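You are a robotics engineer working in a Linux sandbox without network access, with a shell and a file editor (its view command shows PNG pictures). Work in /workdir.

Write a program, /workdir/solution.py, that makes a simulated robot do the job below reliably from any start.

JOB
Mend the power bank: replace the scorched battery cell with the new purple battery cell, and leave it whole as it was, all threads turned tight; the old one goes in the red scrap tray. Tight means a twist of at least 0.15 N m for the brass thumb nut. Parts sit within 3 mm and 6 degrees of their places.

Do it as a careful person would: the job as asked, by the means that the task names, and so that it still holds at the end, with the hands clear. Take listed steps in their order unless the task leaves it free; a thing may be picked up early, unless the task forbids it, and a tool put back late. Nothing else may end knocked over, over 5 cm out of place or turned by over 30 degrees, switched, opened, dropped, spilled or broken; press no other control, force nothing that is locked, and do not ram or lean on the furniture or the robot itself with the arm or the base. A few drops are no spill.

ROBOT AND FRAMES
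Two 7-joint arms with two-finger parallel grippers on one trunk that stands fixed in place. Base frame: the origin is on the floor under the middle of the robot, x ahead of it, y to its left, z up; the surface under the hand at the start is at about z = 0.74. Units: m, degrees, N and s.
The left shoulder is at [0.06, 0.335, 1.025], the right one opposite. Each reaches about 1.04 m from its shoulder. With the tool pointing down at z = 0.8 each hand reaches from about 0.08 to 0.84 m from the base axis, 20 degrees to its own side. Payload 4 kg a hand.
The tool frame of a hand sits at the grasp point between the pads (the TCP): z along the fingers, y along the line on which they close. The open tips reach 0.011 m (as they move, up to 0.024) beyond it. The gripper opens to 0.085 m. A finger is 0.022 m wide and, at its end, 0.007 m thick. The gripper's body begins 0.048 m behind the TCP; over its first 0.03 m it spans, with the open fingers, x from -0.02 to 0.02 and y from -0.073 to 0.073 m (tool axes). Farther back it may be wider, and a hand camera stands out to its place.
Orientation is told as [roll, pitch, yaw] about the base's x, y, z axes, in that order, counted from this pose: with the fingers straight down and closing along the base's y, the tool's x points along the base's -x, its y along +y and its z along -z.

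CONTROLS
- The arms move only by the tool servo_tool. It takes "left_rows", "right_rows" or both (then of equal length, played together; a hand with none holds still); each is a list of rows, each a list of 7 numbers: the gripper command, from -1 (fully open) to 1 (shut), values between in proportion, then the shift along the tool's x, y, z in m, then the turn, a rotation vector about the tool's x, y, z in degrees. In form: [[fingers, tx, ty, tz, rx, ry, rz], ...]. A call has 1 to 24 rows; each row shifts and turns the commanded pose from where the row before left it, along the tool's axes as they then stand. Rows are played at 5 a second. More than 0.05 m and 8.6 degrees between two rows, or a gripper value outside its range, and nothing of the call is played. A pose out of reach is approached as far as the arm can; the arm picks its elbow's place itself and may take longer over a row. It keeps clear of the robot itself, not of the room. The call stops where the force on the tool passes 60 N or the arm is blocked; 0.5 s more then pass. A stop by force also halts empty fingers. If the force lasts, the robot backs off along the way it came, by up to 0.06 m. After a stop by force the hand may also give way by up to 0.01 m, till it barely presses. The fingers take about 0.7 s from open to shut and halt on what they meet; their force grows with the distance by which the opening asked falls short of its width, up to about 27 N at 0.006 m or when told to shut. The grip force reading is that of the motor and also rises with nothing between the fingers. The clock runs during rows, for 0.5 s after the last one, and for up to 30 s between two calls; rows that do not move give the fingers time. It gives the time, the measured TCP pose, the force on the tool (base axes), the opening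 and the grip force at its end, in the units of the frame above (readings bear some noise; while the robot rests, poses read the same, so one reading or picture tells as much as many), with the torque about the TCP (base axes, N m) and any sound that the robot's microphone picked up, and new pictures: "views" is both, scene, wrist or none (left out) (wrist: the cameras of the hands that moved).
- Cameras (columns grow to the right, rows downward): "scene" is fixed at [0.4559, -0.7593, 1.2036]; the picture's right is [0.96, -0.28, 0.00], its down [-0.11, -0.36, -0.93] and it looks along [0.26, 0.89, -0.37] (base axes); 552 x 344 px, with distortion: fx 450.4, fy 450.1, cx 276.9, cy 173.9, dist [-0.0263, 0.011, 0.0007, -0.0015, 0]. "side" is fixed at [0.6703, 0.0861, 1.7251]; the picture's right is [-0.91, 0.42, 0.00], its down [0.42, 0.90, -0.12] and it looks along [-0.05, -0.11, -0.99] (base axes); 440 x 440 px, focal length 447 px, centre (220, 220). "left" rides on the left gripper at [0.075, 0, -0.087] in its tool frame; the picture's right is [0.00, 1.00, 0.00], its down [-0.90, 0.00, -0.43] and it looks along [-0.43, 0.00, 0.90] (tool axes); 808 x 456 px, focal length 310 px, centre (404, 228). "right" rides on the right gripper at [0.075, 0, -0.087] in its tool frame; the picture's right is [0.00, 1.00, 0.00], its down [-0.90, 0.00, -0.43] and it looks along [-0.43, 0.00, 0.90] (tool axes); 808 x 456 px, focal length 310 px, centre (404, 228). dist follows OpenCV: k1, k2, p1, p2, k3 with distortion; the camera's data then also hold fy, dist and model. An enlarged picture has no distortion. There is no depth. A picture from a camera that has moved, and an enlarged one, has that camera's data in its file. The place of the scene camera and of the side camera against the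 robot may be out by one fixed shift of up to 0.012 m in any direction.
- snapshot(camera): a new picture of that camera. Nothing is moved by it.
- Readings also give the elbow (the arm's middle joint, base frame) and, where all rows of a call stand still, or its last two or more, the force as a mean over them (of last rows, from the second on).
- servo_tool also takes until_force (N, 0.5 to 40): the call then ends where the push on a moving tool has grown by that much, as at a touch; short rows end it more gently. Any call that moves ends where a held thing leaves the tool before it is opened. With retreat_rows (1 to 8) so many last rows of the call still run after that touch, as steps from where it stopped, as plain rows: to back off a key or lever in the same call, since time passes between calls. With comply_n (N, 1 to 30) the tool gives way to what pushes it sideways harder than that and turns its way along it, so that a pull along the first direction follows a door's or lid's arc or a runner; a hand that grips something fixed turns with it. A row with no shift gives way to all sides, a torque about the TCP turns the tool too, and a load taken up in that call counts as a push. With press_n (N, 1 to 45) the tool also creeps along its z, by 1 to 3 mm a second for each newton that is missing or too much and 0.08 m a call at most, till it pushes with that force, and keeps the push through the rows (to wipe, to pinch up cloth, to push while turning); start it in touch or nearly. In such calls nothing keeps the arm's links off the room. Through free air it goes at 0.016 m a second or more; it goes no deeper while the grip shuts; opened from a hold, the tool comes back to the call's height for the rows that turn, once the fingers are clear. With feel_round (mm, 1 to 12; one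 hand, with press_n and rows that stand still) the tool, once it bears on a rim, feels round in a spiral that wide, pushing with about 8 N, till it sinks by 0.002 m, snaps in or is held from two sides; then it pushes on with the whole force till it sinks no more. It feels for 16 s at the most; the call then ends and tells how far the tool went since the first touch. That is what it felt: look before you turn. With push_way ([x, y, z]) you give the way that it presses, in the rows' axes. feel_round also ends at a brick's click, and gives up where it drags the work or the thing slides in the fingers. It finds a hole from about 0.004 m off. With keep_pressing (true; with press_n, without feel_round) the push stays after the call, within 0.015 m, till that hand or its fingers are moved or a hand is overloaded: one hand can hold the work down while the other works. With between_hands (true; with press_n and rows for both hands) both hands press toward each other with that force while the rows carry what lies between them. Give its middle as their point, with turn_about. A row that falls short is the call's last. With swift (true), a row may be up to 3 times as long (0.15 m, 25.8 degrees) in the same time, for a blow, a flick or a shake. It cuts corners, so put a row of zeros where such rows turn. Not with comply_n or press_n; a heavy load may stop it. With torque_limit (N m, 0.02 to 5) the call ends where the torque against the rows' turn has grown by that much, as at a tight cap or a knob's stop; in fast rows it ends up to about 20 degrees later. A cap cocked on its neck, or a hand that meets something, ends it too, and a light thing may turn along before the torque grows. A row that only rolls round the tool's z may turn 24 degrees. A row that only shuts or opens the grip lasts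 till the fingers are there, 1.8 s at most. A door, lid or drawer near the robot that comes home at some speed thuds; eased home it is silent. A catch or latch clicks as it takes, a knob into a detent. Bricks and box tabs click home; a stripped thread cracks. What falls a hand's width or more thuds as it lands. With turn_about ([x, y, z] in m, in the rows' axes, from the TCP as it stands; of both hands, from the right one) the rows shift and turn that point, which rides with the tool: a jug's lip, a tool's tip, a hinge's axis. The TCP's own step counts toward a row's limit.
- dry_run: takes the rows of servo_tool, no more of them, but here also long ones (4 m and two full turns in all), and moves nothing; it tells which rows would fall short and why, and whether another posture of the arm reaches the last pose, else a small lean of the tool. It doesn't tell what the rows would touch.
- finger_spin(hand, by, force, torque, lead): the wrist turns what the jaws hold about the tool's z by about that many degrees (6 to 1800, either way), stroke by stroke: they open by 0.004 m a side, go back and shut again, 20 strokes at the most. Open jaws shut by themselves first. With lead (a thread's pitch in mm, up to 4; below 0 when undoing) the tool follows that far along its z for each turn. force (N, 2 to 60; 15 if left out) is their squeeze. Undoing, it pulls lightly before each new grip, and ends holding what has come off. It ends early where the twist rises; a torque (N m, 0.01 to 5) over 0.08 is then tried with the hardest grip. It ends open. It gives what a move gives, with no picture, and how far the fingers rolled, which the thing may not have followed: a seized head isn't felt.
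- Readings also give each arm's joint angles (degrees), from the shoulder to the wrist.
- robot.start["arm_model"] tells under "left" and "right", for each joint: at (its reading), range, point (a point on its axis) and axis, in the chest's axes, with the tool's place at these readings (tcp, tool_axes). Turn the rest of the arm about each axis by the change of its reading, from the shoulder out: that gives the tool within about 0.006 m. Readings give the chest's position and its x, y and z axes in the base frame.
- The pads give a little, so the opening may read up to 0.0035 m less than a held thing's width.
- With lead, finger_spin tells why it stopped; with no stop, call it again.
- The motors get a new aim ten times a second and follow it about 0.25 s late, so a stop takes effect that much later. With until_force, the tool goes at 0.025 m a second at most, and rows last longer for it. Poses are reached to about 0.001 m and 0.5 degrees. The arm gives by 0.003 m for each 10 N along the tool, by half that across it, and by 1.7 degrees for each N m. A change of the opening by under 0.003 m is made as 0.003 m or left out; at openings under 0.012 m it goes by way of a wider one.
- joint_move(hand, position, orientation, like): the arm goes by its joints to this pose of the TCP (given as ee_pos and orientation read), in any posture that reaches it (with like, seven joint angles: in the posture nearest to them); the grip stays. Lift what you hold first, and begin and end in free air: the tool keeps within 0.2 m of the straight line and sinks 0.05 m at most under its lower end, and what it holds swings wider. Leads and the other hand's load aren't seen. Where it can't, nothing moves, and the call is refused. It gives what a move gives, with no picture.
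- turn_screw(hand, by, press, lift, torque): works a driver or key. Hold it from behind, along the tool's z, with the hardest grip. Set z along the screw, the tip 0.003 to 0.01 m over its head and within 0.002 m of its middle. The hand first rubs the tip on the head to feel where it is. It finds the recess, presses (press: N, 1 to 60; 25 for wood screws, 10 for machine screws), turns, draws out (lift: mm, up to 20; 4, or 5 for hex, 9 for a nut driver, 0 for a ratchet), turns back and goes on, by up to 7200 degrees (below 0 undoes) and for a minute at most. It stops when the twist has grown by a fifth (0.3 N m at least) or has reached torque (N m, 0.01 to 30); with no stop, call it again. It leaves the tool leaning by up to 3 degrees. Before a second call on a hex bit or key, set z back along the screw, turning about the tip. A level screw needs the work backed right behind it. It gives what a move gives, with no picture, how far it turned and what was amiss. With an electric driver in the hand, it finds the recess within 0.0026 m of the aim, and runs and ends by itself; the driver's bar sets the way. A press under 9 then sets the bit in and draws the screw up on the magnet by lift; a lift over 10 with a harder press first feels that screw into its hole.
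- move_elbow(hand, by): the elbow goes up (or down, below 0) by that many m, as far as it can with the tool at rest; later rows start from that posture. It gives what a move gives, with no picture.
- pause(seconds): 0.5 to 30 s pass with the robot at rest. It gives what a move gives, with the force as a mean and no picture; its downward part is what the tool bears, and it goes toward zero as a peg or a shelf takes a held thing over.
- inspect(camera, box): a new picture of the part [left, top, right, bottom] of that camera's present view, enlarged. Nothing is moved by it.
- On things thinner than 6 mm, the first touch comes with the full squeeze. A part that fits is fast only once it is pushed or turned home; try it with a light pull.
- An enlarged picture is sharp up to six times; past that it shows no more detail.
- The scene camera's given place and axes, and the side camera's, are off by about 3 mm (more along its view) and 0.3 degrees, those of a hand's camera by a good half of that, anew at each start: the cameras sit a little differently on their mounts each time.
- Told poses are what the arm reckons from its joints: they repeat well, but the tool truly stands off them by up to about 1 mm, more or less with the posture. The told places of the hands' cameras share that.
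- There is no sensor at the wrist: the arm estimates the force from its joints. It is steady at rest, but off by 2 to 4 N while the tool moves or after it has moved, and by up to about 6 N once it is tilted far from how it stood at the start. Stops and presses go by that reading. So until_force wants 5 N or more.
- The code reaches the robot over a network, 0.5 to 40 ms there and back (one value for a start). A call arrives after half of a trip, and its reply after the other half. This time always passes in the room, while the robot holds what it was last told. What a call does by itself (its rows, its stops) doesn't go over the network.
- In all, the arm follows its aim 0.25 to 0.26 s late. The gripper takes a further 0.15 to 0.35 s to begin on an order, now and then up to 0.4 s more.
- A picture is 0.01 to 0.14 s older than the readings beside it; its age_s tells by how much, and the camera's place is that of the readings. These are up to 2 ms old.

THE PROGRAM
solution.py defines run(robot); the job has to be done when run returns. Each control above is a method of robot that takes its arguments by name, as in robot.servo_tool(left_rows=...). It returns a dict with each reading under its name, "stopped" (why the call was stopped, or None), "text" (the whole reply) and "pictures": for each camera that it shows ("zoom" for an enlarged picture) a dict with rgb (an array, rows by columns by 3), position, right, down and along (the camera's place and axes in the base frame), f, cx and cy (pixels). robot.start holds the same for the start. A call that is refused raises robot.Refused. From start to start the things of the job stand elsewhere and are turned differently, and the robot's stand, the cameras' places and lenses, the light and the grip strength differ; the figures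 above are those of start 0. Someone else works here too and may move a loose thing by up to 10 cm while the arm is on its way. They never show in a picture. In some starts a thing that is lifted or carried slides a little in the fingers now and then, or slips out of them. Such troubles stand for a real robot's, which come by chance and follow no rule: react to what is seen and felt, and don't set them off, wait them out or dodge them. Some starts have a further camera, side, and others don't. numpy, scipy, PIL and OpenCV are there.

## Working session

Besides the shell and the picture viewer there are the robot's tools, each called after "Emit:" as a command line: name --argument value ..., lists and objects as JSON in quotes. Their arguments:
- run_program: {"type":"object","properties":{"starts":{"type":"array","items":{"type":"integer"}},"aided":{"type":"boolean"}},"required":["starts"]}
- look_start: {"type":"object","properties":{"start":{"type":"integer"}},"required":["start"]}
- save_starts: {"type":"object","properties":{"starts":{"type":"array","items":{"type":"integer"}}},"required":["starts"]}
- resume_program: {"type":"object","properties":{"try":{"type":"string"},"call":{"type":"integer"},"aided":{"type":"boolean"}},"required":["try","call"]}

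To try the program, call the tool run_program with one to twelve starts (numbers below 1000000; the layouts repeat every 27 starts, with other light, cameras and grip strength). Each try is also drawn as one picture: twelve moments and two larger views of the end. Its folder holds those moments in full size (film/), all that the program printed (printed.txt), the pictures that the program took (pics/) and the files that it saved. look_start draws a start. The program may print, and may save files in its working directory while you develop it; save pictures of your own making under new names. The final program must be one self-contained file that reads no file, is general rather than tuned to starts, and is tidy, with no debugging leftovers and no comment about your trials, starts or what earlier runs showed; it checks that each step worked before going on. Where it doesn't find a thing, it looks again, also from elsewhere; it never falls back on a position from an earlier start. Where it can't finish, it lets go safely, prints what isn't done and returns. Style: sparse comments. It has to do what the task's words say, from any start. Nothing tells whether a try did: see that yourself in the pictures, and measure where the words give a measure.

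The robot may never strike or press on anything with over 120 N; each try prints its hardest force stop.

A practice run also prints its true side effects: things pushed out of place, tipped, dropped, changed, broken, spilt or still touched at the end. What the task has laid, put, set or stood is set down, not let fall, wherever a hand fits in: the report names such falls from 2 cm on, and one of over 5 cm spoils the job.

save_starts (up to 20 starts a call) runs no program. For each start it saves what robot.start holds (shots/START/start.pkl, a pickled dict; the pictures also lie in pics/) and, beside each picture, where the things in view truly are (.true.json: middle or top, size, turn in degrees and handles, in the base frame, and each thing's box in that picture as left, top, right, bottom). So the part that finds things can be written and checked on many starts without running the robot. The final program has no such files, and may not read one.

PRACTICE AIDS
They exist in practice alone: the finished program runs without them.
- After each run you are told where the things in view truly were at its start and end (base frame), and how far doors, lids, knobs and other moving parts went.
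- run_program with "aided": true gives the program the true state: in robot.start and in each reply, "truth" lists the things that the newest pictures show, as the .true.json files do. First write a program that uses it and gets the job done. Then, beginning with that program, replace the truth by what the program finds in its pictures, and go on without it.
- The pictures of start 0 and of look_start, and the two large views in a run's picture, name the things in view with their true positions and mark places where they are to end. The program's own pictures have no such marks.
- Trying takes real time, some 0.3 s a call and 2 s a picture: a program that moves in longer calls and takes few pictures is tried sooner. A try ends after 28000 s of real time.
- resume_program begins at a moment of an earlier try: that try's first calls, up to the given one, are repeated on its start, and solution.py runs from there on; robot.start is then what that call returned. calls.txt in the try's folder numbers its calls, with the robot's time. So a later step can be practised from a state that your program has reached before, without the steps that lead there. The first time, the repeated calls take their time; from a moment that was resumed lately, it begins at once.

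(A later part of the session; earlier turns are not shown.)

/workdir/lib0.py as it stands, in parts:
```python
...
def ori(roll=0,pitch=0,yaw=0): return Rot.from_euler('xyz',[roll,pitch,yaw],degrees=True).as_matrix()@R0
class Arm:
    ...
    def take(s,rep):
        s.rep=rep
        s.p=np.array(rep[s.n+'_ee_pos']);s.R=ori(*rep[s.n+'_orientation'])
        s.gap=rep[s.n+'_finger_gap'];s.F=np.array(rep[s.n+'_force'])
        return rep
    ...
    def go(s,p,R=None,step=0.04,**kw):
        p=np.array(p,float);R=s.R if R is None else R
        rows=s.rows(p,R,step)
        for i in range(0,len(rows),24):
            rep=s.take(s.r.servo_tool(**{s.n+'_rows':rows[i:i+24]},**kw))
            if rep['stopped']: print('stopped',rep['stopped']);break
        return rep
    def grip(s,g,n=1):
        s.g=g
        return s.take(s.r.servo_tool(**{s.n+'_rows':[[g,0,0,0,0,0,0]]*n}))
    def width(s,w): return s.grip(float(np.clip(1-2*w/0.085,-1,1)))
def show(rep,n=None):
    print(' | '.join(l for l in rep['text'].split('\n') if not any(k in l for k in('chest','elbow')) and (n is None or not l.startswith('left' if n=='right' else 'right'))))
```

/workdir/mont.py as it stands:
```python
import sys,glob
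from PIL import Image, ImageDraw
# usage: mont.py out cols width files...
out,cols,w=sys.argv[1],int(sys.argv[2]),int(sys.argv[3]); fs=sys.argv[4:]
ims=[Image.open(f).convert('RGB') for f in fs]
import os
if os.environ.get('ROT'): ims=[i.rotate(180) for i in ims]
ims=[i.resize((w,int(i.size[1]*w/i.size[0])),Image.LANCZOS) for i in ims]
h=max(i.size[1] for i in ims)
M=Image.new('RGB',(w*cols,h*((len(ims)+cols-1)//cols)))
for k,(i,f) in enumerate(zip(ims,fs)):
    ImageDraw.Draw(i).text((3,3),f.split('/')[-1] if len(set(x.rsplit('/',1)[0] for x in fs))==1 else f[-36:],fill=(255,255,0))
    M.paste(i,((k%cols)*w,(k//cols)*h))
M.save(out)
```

View /tmp/m.png

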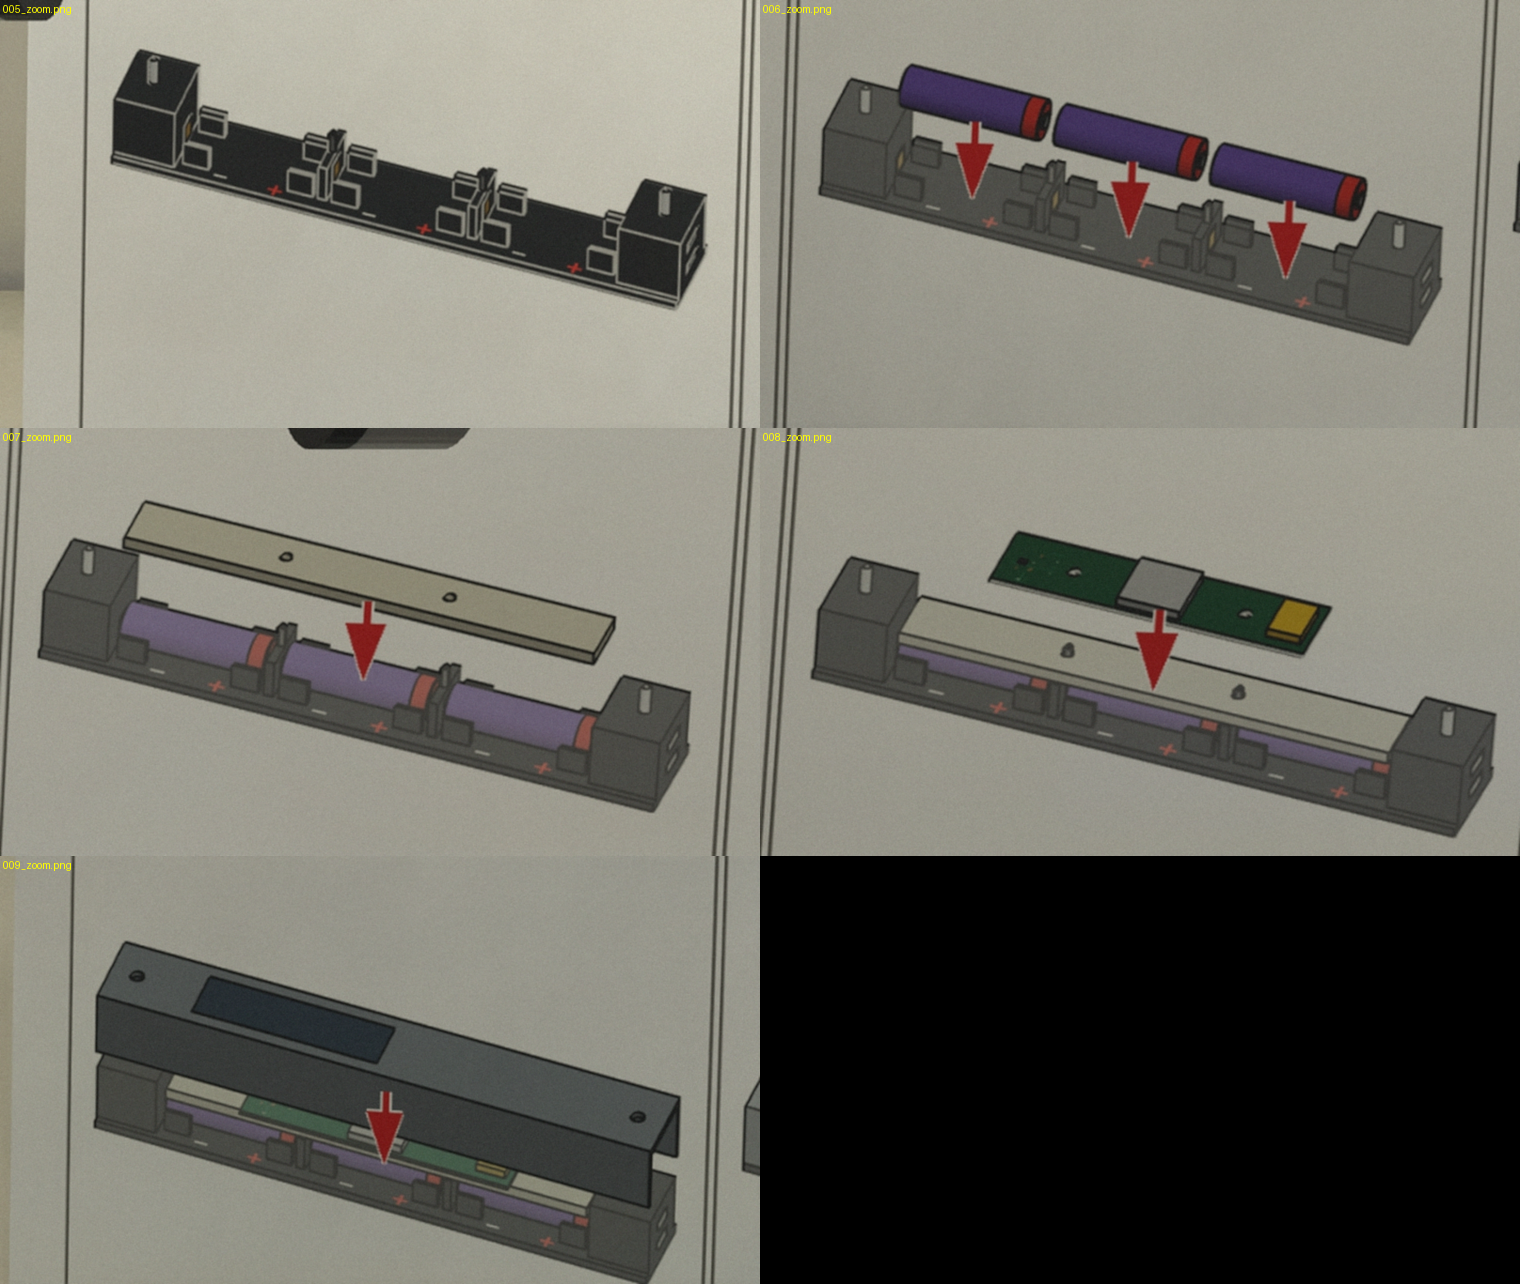

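View /tmp/m2.png

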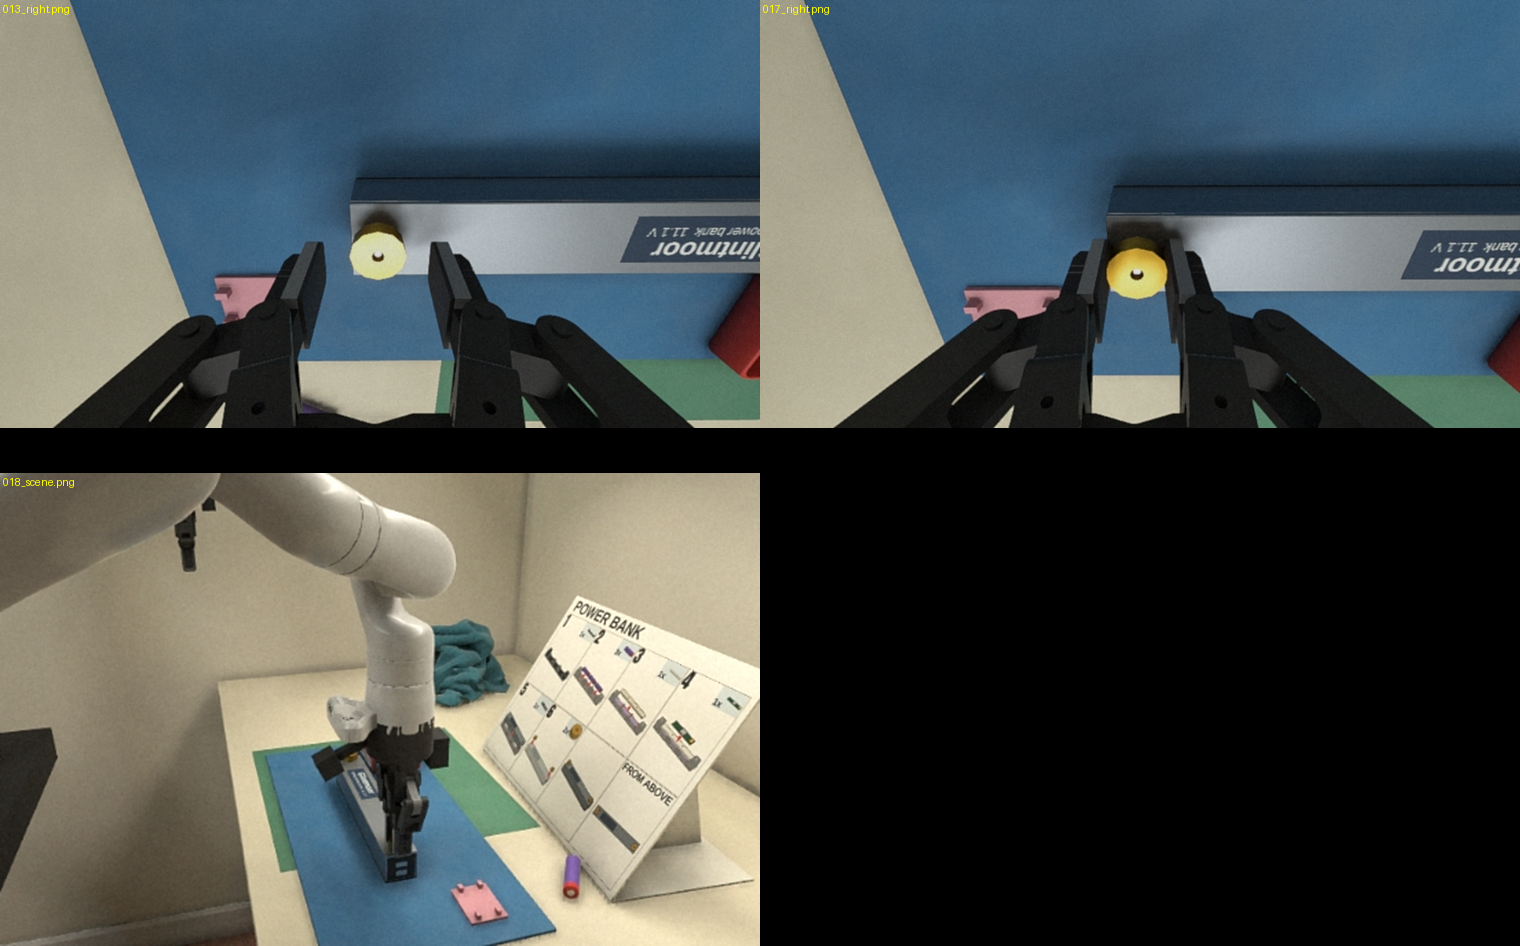

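```bash
cd /workdir; cat > e1.py <<'E'
def truth(robot,cam='side'):
    rep=robot.snapshot(camera=cam)
    for t in rep['truth']: print('   ',t)
    return rep['truth']
def run(robot):
    R=Arm(robot,'right');L=Arm(robot,'left')
    L.go([0.40,0.45,1.05])
    for y,py in ((-0.161,-0.28),(0.081,-0.23)):
        R.go([0.655,y,0.9],ori(0,0,-90))
        R.width(0.04)
        R.go([0.655,y,0.8095],ori(0,0,-90))
        for k in range(3):
            rep=R.take(robot.finger_spin(hand='right',by=-1800,lead=-0.8))
            show(rep,'right')
            if R.gap<0.027: break
        R.g=1
        robot.snapshot(camera='right')
        show(R.go([0.655,y,0.85],ori(0,0,-90)),'right')
        R.go([0.6,py,0.85],ori(0,0,-90))
        R.go([0.6,py,0.78],ori(0,0,-90))
        show(R.go([0.6,py,0.76],ori(0,0,-90),until_force=5),'right')
        R.width(0.04)
        R.go([0.6,py,0.9],ori(0,0,-90))
    truth(robot)
E
cat lib0.py e1.py > solution.py
```

```text
(no output)
```

Emit:
run_program --starts '[0]' --aided true

```text
start 0: the program ran to its end; ended at 456 s after 28 calls; force stops 0; side effects: none; picture: runs/006_start0/film.png
truly, at the start (base frame, m): power bank cover middle [0.655, -0.04, 0.766], turned -90.0 degrees; purple battery cell middle [0.851, -0.23, 0.749], turned -125.0 degrees; brass thumb nut middle [0.655, 0.081, 0.79], turned -90.0 degrees; brass thumb nut middle [0.655, -0.161, 0.79], turned -90.0 degrees; red scrap tray inside top [0.737, 0.15, 0.749], turned -90.0 degrees; power bank middle [0.655, -0.04, 0.77], turned -90.0 degrees; cell cradle middle [0.725, -0.24, 0.75], turned -90.0 degrees; blue work mat middle [0.665, -0.04, 0.742], turned -90.0 degrees; red scrap tray middle [0.737, 0.15, 0.758], turned -90.0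 degrees
truly, at the end (base frame, m): power bank cover middle [0.652, -0.042, 0.766], turned -89.0 degrees; purple battery cell middle [0.851, -0.23, 0.749], turned -125.0 degrees; brass thumb nut middle [0.6, -0.231, 0.751], turned -90.0 degrees; brass thumb nut middle [0.6, -0.28, 0.751], turned -91.0 degrees; red scrap tray inside top [0.737, 0.15, 0.749], turned -90.0 degrees; cell cradle middle [0.725, -0.24, 0.75], turned -90.0 degrees; power bank middle [0.651, -0.042, 0.77], turned -89.0 degrees; blue work mat middle [0.665, -0.04, 0.742], turned -90.0 degrees; power bank leaflet middle [0.986, -0.075, 0.873], turned -95.0 degrees; red scrap tray middle [0.737, 0.15, 0.758], turned -90.0 degrees
 and is still held
time: 448.2 | right_ee_pos: [0.6552, 0.0805, 0.8497] | right_orientation: [0.0, 0.2, -90.0] | right_force: [-0.2, 1.0, -1.5] | right_wrist_torque: [0.1, 0.09, -0.05] | right_finger_gap: 0.0236 | right_grasp_force: 26.9 | right_joint angles: [34.4, 79.0, -6.9, 1.5, 6.7, 99.5, 55.4] | right joints allow a turn about the tool's z of: [230.0, -120.0]
stopped stopped in row 1 (right hand): the force on the tool changed by as much as was asked; the commanded pose now lies on the row's line, as far along as the tool got
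time: 453.2 | right_ee_pos: [0.5998, -0.2305, 0.7716] | right_orientation: [-0.1, -0.3, -90.3] | right_force: [0.1, 0.2, -0.9] | right_wrist_torque: [0.16, 0.04, -0.14] | right_finger_gap: 0.0236 | right_grasp_force: 26.9 | right_joint angles: [5.5, 50.3, -8.9, 83.3, 9.7, 47.3, 71.9] | right joints allow a turn about the tool's z of: [300.0, -140.0] | stopped in row 1 (right hand): the force on the tool changed by as much as was asked; the commanded pose now lies on the row's line, as far along as the tool got
    {'name': 'power bank cover', 'centre': [0.652, -0.042, 0.766], 'size': [0.268, 0.04, 0.035], 'yaw': -89.0, 'tilt': 0, 'foot_top_z': [0.749, 0.784]}
    {'name': 'purple battery cell', 'centre': [0.851, -0.23, 0.749], 'size': [0.064, 0.018, 0.018], 'yaw': -125.0, 'tilt': 80, 'foot_top_z': [0.739, 0.76]}
    {'name': 'brass thumb nut', 'centre': [0.6, -0.231, 0.751], 'size': [0.025, 0.024, 0.013], 'yaw': -90.0, 'tilt': 0, 'foot_top_z': [0.745, 0.758]}
    {'name': 'brass thumb nut', 'centre': [0.6, -0.28, 0.751], 'size': [0.025, 0.024, 0.013], 'yaw': -91.0, 'tilt': 0, 'foot_top_z': [0.745, 0.758]}
    {'name': 'red scrap tray inside', 'top': [0.737, 0.15, 0.749], 'size': [0.11, 0.07], 'yaw': -90.0}
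    {'name': 'cell cradle', 'centre': [0.725, -0.24, 0.75], 'size': [0.06, 0.044, 0.011], 'yaw': -90.0, 'tilt': 0, 'foot_top_z': [0.745, 0.756]}
    {'name': 'power bank', 'centre': [0.651, -0.042, 0.77], 'size': [0.268, 0.04, 0.049], 'yaw': -89.0, 'tilt': 0, 'foot_top_z': [0.745, 0.794]}
    {'name': 'blue work mat', 'centre': [0.665, -0.04, 0.742], 'size': [0.52, 0.25, 0.005], 'yaw': -90.0, 'tilt': 0, 'foot_top_z': [0.74, 0.745]}
    {'name': 'power bank leaflet', 'centre': [0.986, -0.075, 0.873], 'size': [0.42, 0.193, 0.265], 'yaw': -95.0, 'tilt': 0, 'foot_top_z': [0.74, 1.005]}
    {'name': 'red scrap tray', 'centre': [0.737, 0.15, 0.758], 'size': [0.12, 0.08, 0.026], 'yaw': -90.0, 'tilt': 0, 'foot_top_z': [0.745, 0.771]}
```

```bash
cd /workdir; cat runs/006_start0/calls.txt | tr '\n' ';'; grep -v name runs/006_start0/printed.txt
```

```text
1 2.2 s servo_tool;2 5.1 s servo_tool;3 6.6 s servo_tool;4 7.8 s servo_tool;5 83.0 s finger_spin;6 152.5 s finger_spin;7 219.5 s finger_spin;8 219.5 s snapshot;9 222.8 s servo_tool;10 224.1 s servo_tool;11 225.0 s servo_tool;12 226.3 s servo_tool;13 227.4 s servo_tool;14 228.8 s servo_tool;15 231.7 s servo_tool;16 232.4 s servo_tool;17 233.7 s servo_tool;18 306.0 s finger_spin;19 375.6 s finger_spin;20 445.1 s finger_spin;21 445.1 s snapshot;22 448.2 s servo_tool;23 451.0 s servo_tool;24 452.0 s servo_tool;25 453.2 s servo_tool;26 454.3 s servo_tool;27 455.8 s servo_tool;28 455.8 s snapshot;time: 83.0 | right_ee_pos: [0.6543, -0.1608, 0.8125] | right_orientation: [0.0, -0.6, 19.8] | right_force: [0.0, -0.6, -1.6] | right_mean force: [-0.08, -0.7, -1.53] | right_wrist_torque: [0.22, -0.05, -0.03] | right_finger_gap: 0.036 | right_grasp_force: 0.1 | right_joint angles: [-1.6, 60.5, -41.4, 64.0, 38.5, 67.6, 161.6] | fingers rolled: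 -830.0 | strokes: 6
time: 152.5 | right_ee_pos: [0.6539, -0.1614, 0.8147] | right_orientation: [0.6, -0.5, 19.4] | right_force: [0.2, 0.2, -0.8] | right_mean force: [0.15, 0.12, -0.87] | right_wrist_torque: [0.0, 0.06, -0.17] | right_finger_gap: 0.036 | right_grasp_force: 0.0 | right_joint angles: [-2.0, 60.5, -41.5, 63.8, 37.8, 67.8, 161.8] | fingers rolled: -720.0 | strokes: 5
time: 219.5 | right_ee_pos: [0.6538, -0.1621, 0.8213] | right_orientation: [0.7, 0.1, 19.0] | right_force: [-0.8, 0.6, -0.3] | right_wrist_torque: [0.09, -0.15, -0.22] | right_finger_gap: 0.0236 | right_grasp_force: 27.1 | right_joint angles: [-1.8, 60.3, -41.5, 62.6, 37.1, 69.4, 162.1] | fingers rolled: -720.0 | strokes: 5 | stopped: it has come off its thread and is still held
time: 222.8 | right_ee_pos: [0.6552, -0.161, 0.8492] | right_orientation: [0.1, 0.1, -89.9] | right_force: [-1.4, 0.3, -1.4] | right_wrist_torque: [0.05, -0.38, -0.05] | right_finger_gap: 0.0236 | right_grasp_force: 26.4 | right_joint angles: [7.8, 53.3, -18.1, 61.5, 15.5, 67.3, 65.2] | right joints allow a turn about the tool's z of: [270.0, -130.0]
stopped stopped in row 1 (right hand): the force on the tool changed by as much as was asked; the commanded pose now lies on the row's line, as far along as the tool got
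time: 226.3 | right_ee_pos: [0.5999, -0.2799, 0.772] | right_orientation: [0.3, -0.1, -90.3] | right_force: [-0.7, 0.9, 1.3] | right_wrist_torque: [0.13, -0.08, -0.03] | right_finger_gap: 0.0236 | right_grasp_force: 27.1 | right_joint angles: [-4.5, 50.4, -17.0, 85.2, 18.2, 46.9, 70.5] | right joints allow a turn about the tool's z of: [300.0, -130.0] | stopped in row 1 (right hand): the force on the tool changed by as much as was asked; the commanded pose now lies on the row's line, as far along as the tool got
time: 306.0 | right_ee_pos: [0.6557, 0.0803, 0.812] | right_orientation: [0.7, -0.4, 9.9] | right_force: [0.7, 0.1, -1.5] | right_mean force: [0.61, 0.12, -1.48] | right_wrist_torque: [0.24, 0.0, -0.2] | right_finger_gap: 0.036 | right_grasp_force: 0.0 | right_joint angles: [32.0, 75.5, -17.5, 17.6, 16.5, 87.0, 152.7] | fingers rolled: -820.0 | strokes: 6
time: 375.6 | right_ee_pos: [0.6504, 0.0797, 0.8139] | right_orientation: [0.2, 0.6, 10.1] | right_force: [-1.3, -0.4, 0.4] | right_mean force: [-1.28, -0.61, 0.23] | right_wrist_torque: [0.2, -0.28, -0.05] | right_finger_gap: 0.036 | right_grasp_force: 0.0 | right_joint angles: [32.6, 75.8, -15.9, 16.2, 14.9, 89.0, 153.2] | fingers rolled: -720.0 | strokes: 5
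time: 445.1 | right_ee_pos: [0.6488, 0.0796, 0.8201] | right_orientation: [-0.4, 0.2, 10.2] | right_force: [0.3, 0.0, -3.7] | right_wrist_torque: [0.34, -0.07, -0.15] | right_finger_gap: 0.0236 | right_grasp_force: 26.4 | right_joint angles: [33.3, 74.6, -12.1, 17.4, 11.9, 88.6, 153.4] | fingers rolled: -720.0 | strokes: 5 | stopped: it has come off its thread and is still held
time: 448.2 | right_ee_pos: [0.6552, 0.0805, 0.8497] | right_orientation: [0.0, 0.2, -90.0] | right_force: [-0.2, 1.0, -1.5] | right_wrist_torque: [0.1, 0.09, -0.05] | right_finger_gap: 0.0236 | right_grasp_force: 26.9 | right_joint angles: [34.4, 79.0, -6.9, 1.5, 6.7, 99.5, 55.4] | right joints allow a turn about the tool's z of: [230.0, -120.0]
stopped stopped in row 1 (right hand): the force on the tool changed by as much as was asked; the commanded pose now lies on the row's line, as far along as the tool got
time: 453.2 | right_ee_pos: [0.5998, -0.2305, 0.7716] | right_orientation: [-0.1, -0.3, -90.3] | right_force: [0.1, 0.2, -0.9] | right_wrist_torque: [0.16, 0.04, -0.14] | right_finger_gap: 0.0236 | right_grasp_force: 26.9 | right_joint angles: [5.5, 50.3, -8.9, 83.3, 9.7, 47.3, 71.9] | right joints allow a turn about the tool's z of: [300.0, -140.0] | stopped in row 1 (right hand): the force on the tool changed by as much as was asked; the commanded pose now lies on the row's line, as far along as the tool got
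```

View /workdir/runs/006_start0/film.png

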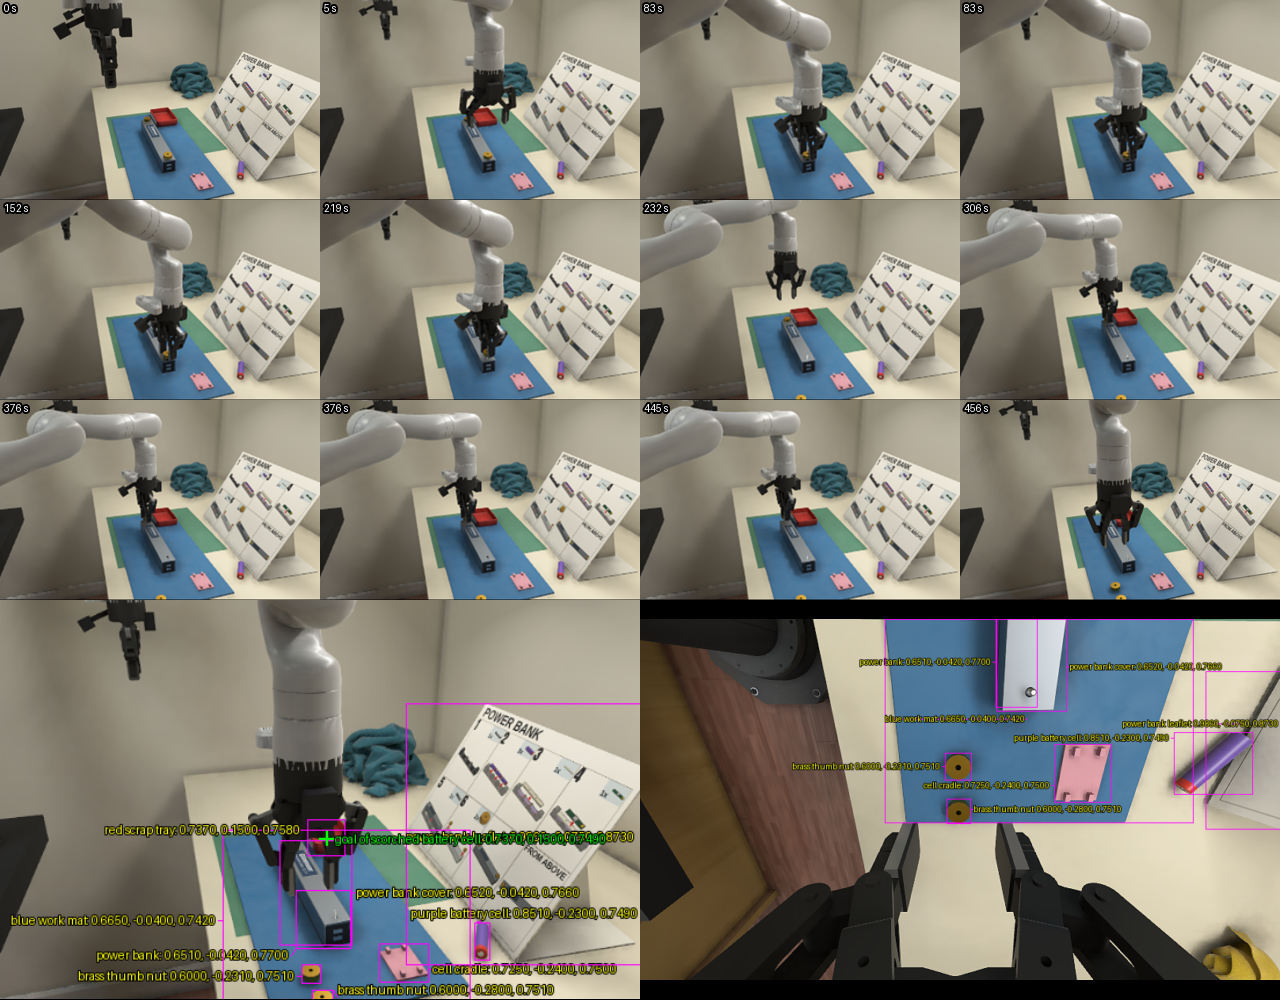

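```bash
cd /workdir; cat > e1.py <<'E'
def truth(robot,cam='side'):
    rep=robot.snapshot(camera=cam)
    for t in rep['truth']: print('   ',t)
    return rep['truth']
def run(robot):
    R=Arm(robot,'right');L=Arm(robot,'left')
    R.width(0.06)
    R.go([0.652,-0.042,0.85],ori(0,0,-89))
    R.go([0.652,-0.042,0.785],ori(0,0,-89))
    show(R.grip(1),'right')
    show(R.go([0.652,-0.042,0.84],step=0.01),'right')
    robot.snapshot(camera='right')
    R.go([0.58,-0.042,0.84])
    R.go([0.58,-0.042,0.79])
    show(R.go([0.58,-0.042,0.77],until_force=5),'right')
    R.width(0.06)
    R.go([0.58,-0.042,0.86])
    R.grip(-1)
    R.go([0.652,-0.042,0.86],ori())
    truth(robot,'right')
    robot.inspect(camera='right',box=[254,150,554,320])
    robot.inspect(camera='right',box=[104,150,404,320])
    robot.inspect(camera='right',box=[404,150,704,320])
    R.go([0.60,-0.042,0.82],ori(0,-40,0))
    truth(robot,'right')
    robot.inspect(camera='right',box=[254,100,554,270])
E
cat lib0.py e1.py > solution.py
```

```text
(no output)
```

Emit:
resume_program --try "006_start0" --call 27 --aided true

```text
start 0: the program ran to its end; ended at 475 s after 20 calls; force stops 0; side effects: none; picture: runs/007_start0/film.png
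truly, at the start (base frame, m): power bank cover middle [0.655, -0.04, 0.766], turned -90.0 degrees; purple battery cell middle [0.851, -0.23, 0.749], turned -125.0 degrees; brass thumb nut middle [0.655, 0.081, 0.79], turned -90.0 degrees; brass thumb nut middle [0.655, -0.161, 0.79], turned -90.0 degrees; red scrap tray inside top [0.737, 0.15, 0.749], turned -90.0 degrees; power bank middle [0.655, -0.04, 0.77], turned -90.0 degrees; cell cradle middle [0.725, -0.24, 0.75], turned -90.0 degrees; blue work mat middle [0.665, -0.04, 0.742], turned -90.0 degrees; red scrap tray middle [0.737, 0.15, 0.758], turned -90.0 degrees
truly, at the end (base frame, m): cell retainer middle [0.652, -0.042, 0.771], turned -89.0 degrees; charge board middle [0.652, -0.042, 0.777], turned -89.0 degrees; power bank cover middle [0.581, -0.043, 0.762], turned -89.0 degrees; purple battery cell middle [0.65, 0.029, 0.758], turned -89.0 degrees; purple battery cell middle [0.851, -0.23, 0.749], turned -125.0 degrees; purple battery cell middle [0.653, -0.113, 0.758], turned -89.0 degrees; brass thumb nut middle [0.6, -0.231, 0.751], turned -90.0 degrees; brass thumb nut middle [0.6, -0.28, 0.751], turned -91.0 degrees; scorched battery cell middle [0.651, -0.042, 0.758], turned -89.0 degrees; red scrap tray inside top [0.737, 0.15, 0.749], turned -90.0 degrees; power bank middle [0.651, -0.042, 0.77], turned -89.0 degrees; blue work mat middle [0.665, -0.04, 0.742], turned -90.0 degrees; cell cradle middle [0.725, -0.24, 0.75], turned -90.0 degrees; red scrap tray middle [0.737, 0.15, 0.758], turned -90.0 degrees; power bank leaflet middle [0.986, -0.075, 0.873], turned -95.0 degrees
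ame': 'cell cradle', 'centre': [0.725, -0.24, 0.75], 'size': [0.06, 0.044, 0.011], 'yaw': -90.0, 'tilt': 0, 'foot_top_z': [0.745, 0.756]}
    {'name': 'power bank leaflet', 'centre': [0.986, -0.075, 0.873], 'size': [0.42, 0.193, 0.265], 'yaw': -95.0, 'tilt': 0, 'foot_top_z': [0.74, 1.005]}
    {'name': 'cell retainer', 'centre': [0.652, -0.042, 0.771], 'size': [0.204, 0.024, 0.006], 'yaw': -89.0, 'tilt': 0, 'foot_top_z': [0.768, 0.774]}
    {'name': 'charge board', 'centre': [0.652, -0.042, 0.777], 'size': [0.13, 0.03, 0.006], 'yaw': -89.0, 'tilt': 0, 'foot_top_z': [0.774, 0.78]}
    {'name': 'power bank cover', 'centre': [0.581, -0.043, 0.762], 'size': [0.268, 0.04, 0.035], 'yaw': -89.0, 'tilt': 0, 'foot_top_z': [0.745, 0.78]}
    {'name': 'purple battery cell', 'centre': [0.65, 0.029, 0.758], 'size': [0.064, 0.018, 0.018], 'yaw': -89.0, 'tilt': 0, 'foot_top_z': [0.749, 0.767]}
    {'name': 'purple battery cell', 'centre': [0.851, -0.23, 0.749], 'size': [0.064, 0.018, 0.018], 'yaw': -125.0, 'tilt': 80, 'foot_top_z': [0.739, 0.76]}
    {'name': 'purple battery cell', 'centre': [0.653, -0.113, 0.758], 'size': [0.064, 0.018, 0.018], 'yaw': -89.0, 'tilt': 0, 'foot_top_z': [0.749, 0.767]}
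    {'name': 'brass thumb nut', 'centre': [0.6, -0.231, 0.751], 'size': [0.025, 0.024, 0.013], 'yaw': -90.0, 'tilt': 0, 'foot_top_z': [0.745, 0.758]}
    {'name': 'brass thumb nut', 'centre': [0.6, -0.28, 0.751], 'size': [0.025, 0.024, 0.013], 'yaw': -91.0, 'tilt': 0, 'foot_top_z': [0.745, 0.758]}
    {'name': 'scorched battery cell', 'centre': [0.651, -0.042, 0.758], 'size': [0.064, 0.018, 0.018], 'yaw': -89.0, 'tilt': 0, 'foot_top_z': [0.749, 0.767]}
    {'name': 'red scrap tray inside', 'top': [0.737, 0.15, 0.749], 'size': [0.11, 0.07], 'yaw': -90.0}
    {'name': 'power bank', 'centre': [0.651, -0.042, 0.77], 'size': [0.268, 0.04, 0.049], 'yaw': -89.0, 'tilt': 0, 'foot_top_z': [0.745, 0.794]}
    {'name': 'blue work mat', 'centre': [0.665, -0.04, 0.742], 'size': [0.52, 0.25, 0.005], 'yaw': -90.0, 'tilt': 0, 'foot_top_z': [0.74, 0.745]}
    {'name': 'cell cradle', 'centre': [0.725, -0.24, 0.75], 'size': [0.06, 0.044, 0.011], 'yaw': -90.0, 'tilt': 0, 'foot_top_z': [0.745, 0.756]}
    {'name': 'red scrap tray', 'centre': [0.737, 0.15, 0.758], 'size': [0.12, 0.08, 0.026], 'yaw': -90.0, 'tilt': 0, 'foot_top_z': [0.745, 0.771]}
    {'name': 'power bank leaflet', 'centre': [0.986, -0.075, 0.873], 'size': [0.42, 0.193, 0.265], 'yaw': -95.0, 'tilt': 0, 'foot_top_z': [0.74, 1.005]}
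```

```bash
cd /workdir; grep -v name runs/007_start0/printed.txt; ls -la --time-style=full-iso runs/007_start0/pics runs/007_start0 | cut -c30-; python3 mont.py /tmp/m.png 2 808 $(ls runs/007_start0/pics/*.png | tail -7)
```

```text
time: 461.7 | right_ee_pos: [0.652, -0.0408, 0.7852] | right_orientation: [0.0, 0.4, -89.0] | right_force: [-0.7, 0.6, 0.1] | right_mean force: [-0.91, 0.5, 0.15] | right_wrist_torque: [0.09, -0.33, -0.04] | right_finger_gap: 0.0399 | right_grasp_force: 26.9 | right_joint angles: [21.9, 62.4, -10.2, 52.0, 9.5, 66.0, 60.4] | right joints allow a turn about the tool's z of: [260.0, -130.0]
time: 463.4 | right_ee_pos: [0.6518, -0.0417, 0.8401] | right_orientation: [0.0, 0.4, -89.0] | right_force: [0.2, -0.3, -2.4] | right_wrist_torque: [0.28, -0.02, 0.17] | right_finger_gap: 0.0399 | right_grasp_force: 26.3 | right_joint angles: [21.9, 58.9, -10.7, 49.3, 9.2, 72.3, 60.8] | right joints allow a turn about the tool's z of: [260.0, -130.0]
stopped stopped in row 1 (right hand): the force on the tool changed by as much as was asked; the commanded pose now lies on the row's line, as far along as the tool got
time: 466.6 | right_ee_pos: [0.5809, -0.0415, 0.7809] | right_orientation: [0.0, 0.5, -89.0] | right_force: [-0.6, 0.0, 1.6] | right_wrist_torque: [0.09, -0.04, 0.06] | right_finger_gap: 0.0399 | right_grasp_force: 26.7 | right_joint angles: [24.0, 54.2, -9.3, 71.8, 8.8, 54.3, 56.4] | right joints allow a turn about the tool's z of: [270.0, -140.0] | stopped in row 1 (right hand): the force on the tool changed by as much as was asked; the commanded pose now lies on the row's line, as far along as the tool got


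096 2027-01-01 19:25:32.982573201 +0000 .
096 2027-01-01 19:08:24.562541403 +0000 ..
000 1970-01-01 00:00:00.000000000 +0000 calls.txt
096 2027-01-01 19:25:32.954573200 +0000 film
098 1970-01-01 00:00:00.000000000 +0000 film.png
096 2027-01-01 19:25:14.186188184 +0000 pics
689 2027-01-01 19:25:13.790572608 +0000 printed.txt
558 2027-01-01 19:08:24.569648345 +0000 solution.py



96 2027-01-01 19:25:14.186188184 +0000 .
96 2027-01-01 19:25:32.982573201 +0000 ..
99 1970-01-01 00:00:00.000000000 +0000 042_right.json
45 1970-01-01 00:00:00.000000000 +0000 042_right.png
96 1970-01-01 00:00:00.000000000 +0000 051_right.json
45 1970-01-01 00:00:00.000000000 +0000 051_right.png
96 1970-01-01 00:00:00.000000000 +0000 052_zoom.json
61 1970-01-01 00:00:00.000000000 +0000 052_zoom.png
97 1970-01-01 00:00:00.000000000 +0000 053_zoom.json
30 1970-01-01 00:00:00.000000000 +0000 053_zoom.png
95 1970-01-01 00:00:00.000000000 +0000 054_zoom.json
45 1970-01-01 00:00:00.000000000 +0000 054_zoom.png
97 1970-01-01 00:00:00.000000000 +0000 056_right.json
90 1970-01-01 00:00:00.000000000 +0000 056_right.png
96 1970-01-01 00:00:00.000000000 +0000 057_zoom.json
17 1970-01-01 00:00:00.000000000 +0000 057_zoom.png
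```

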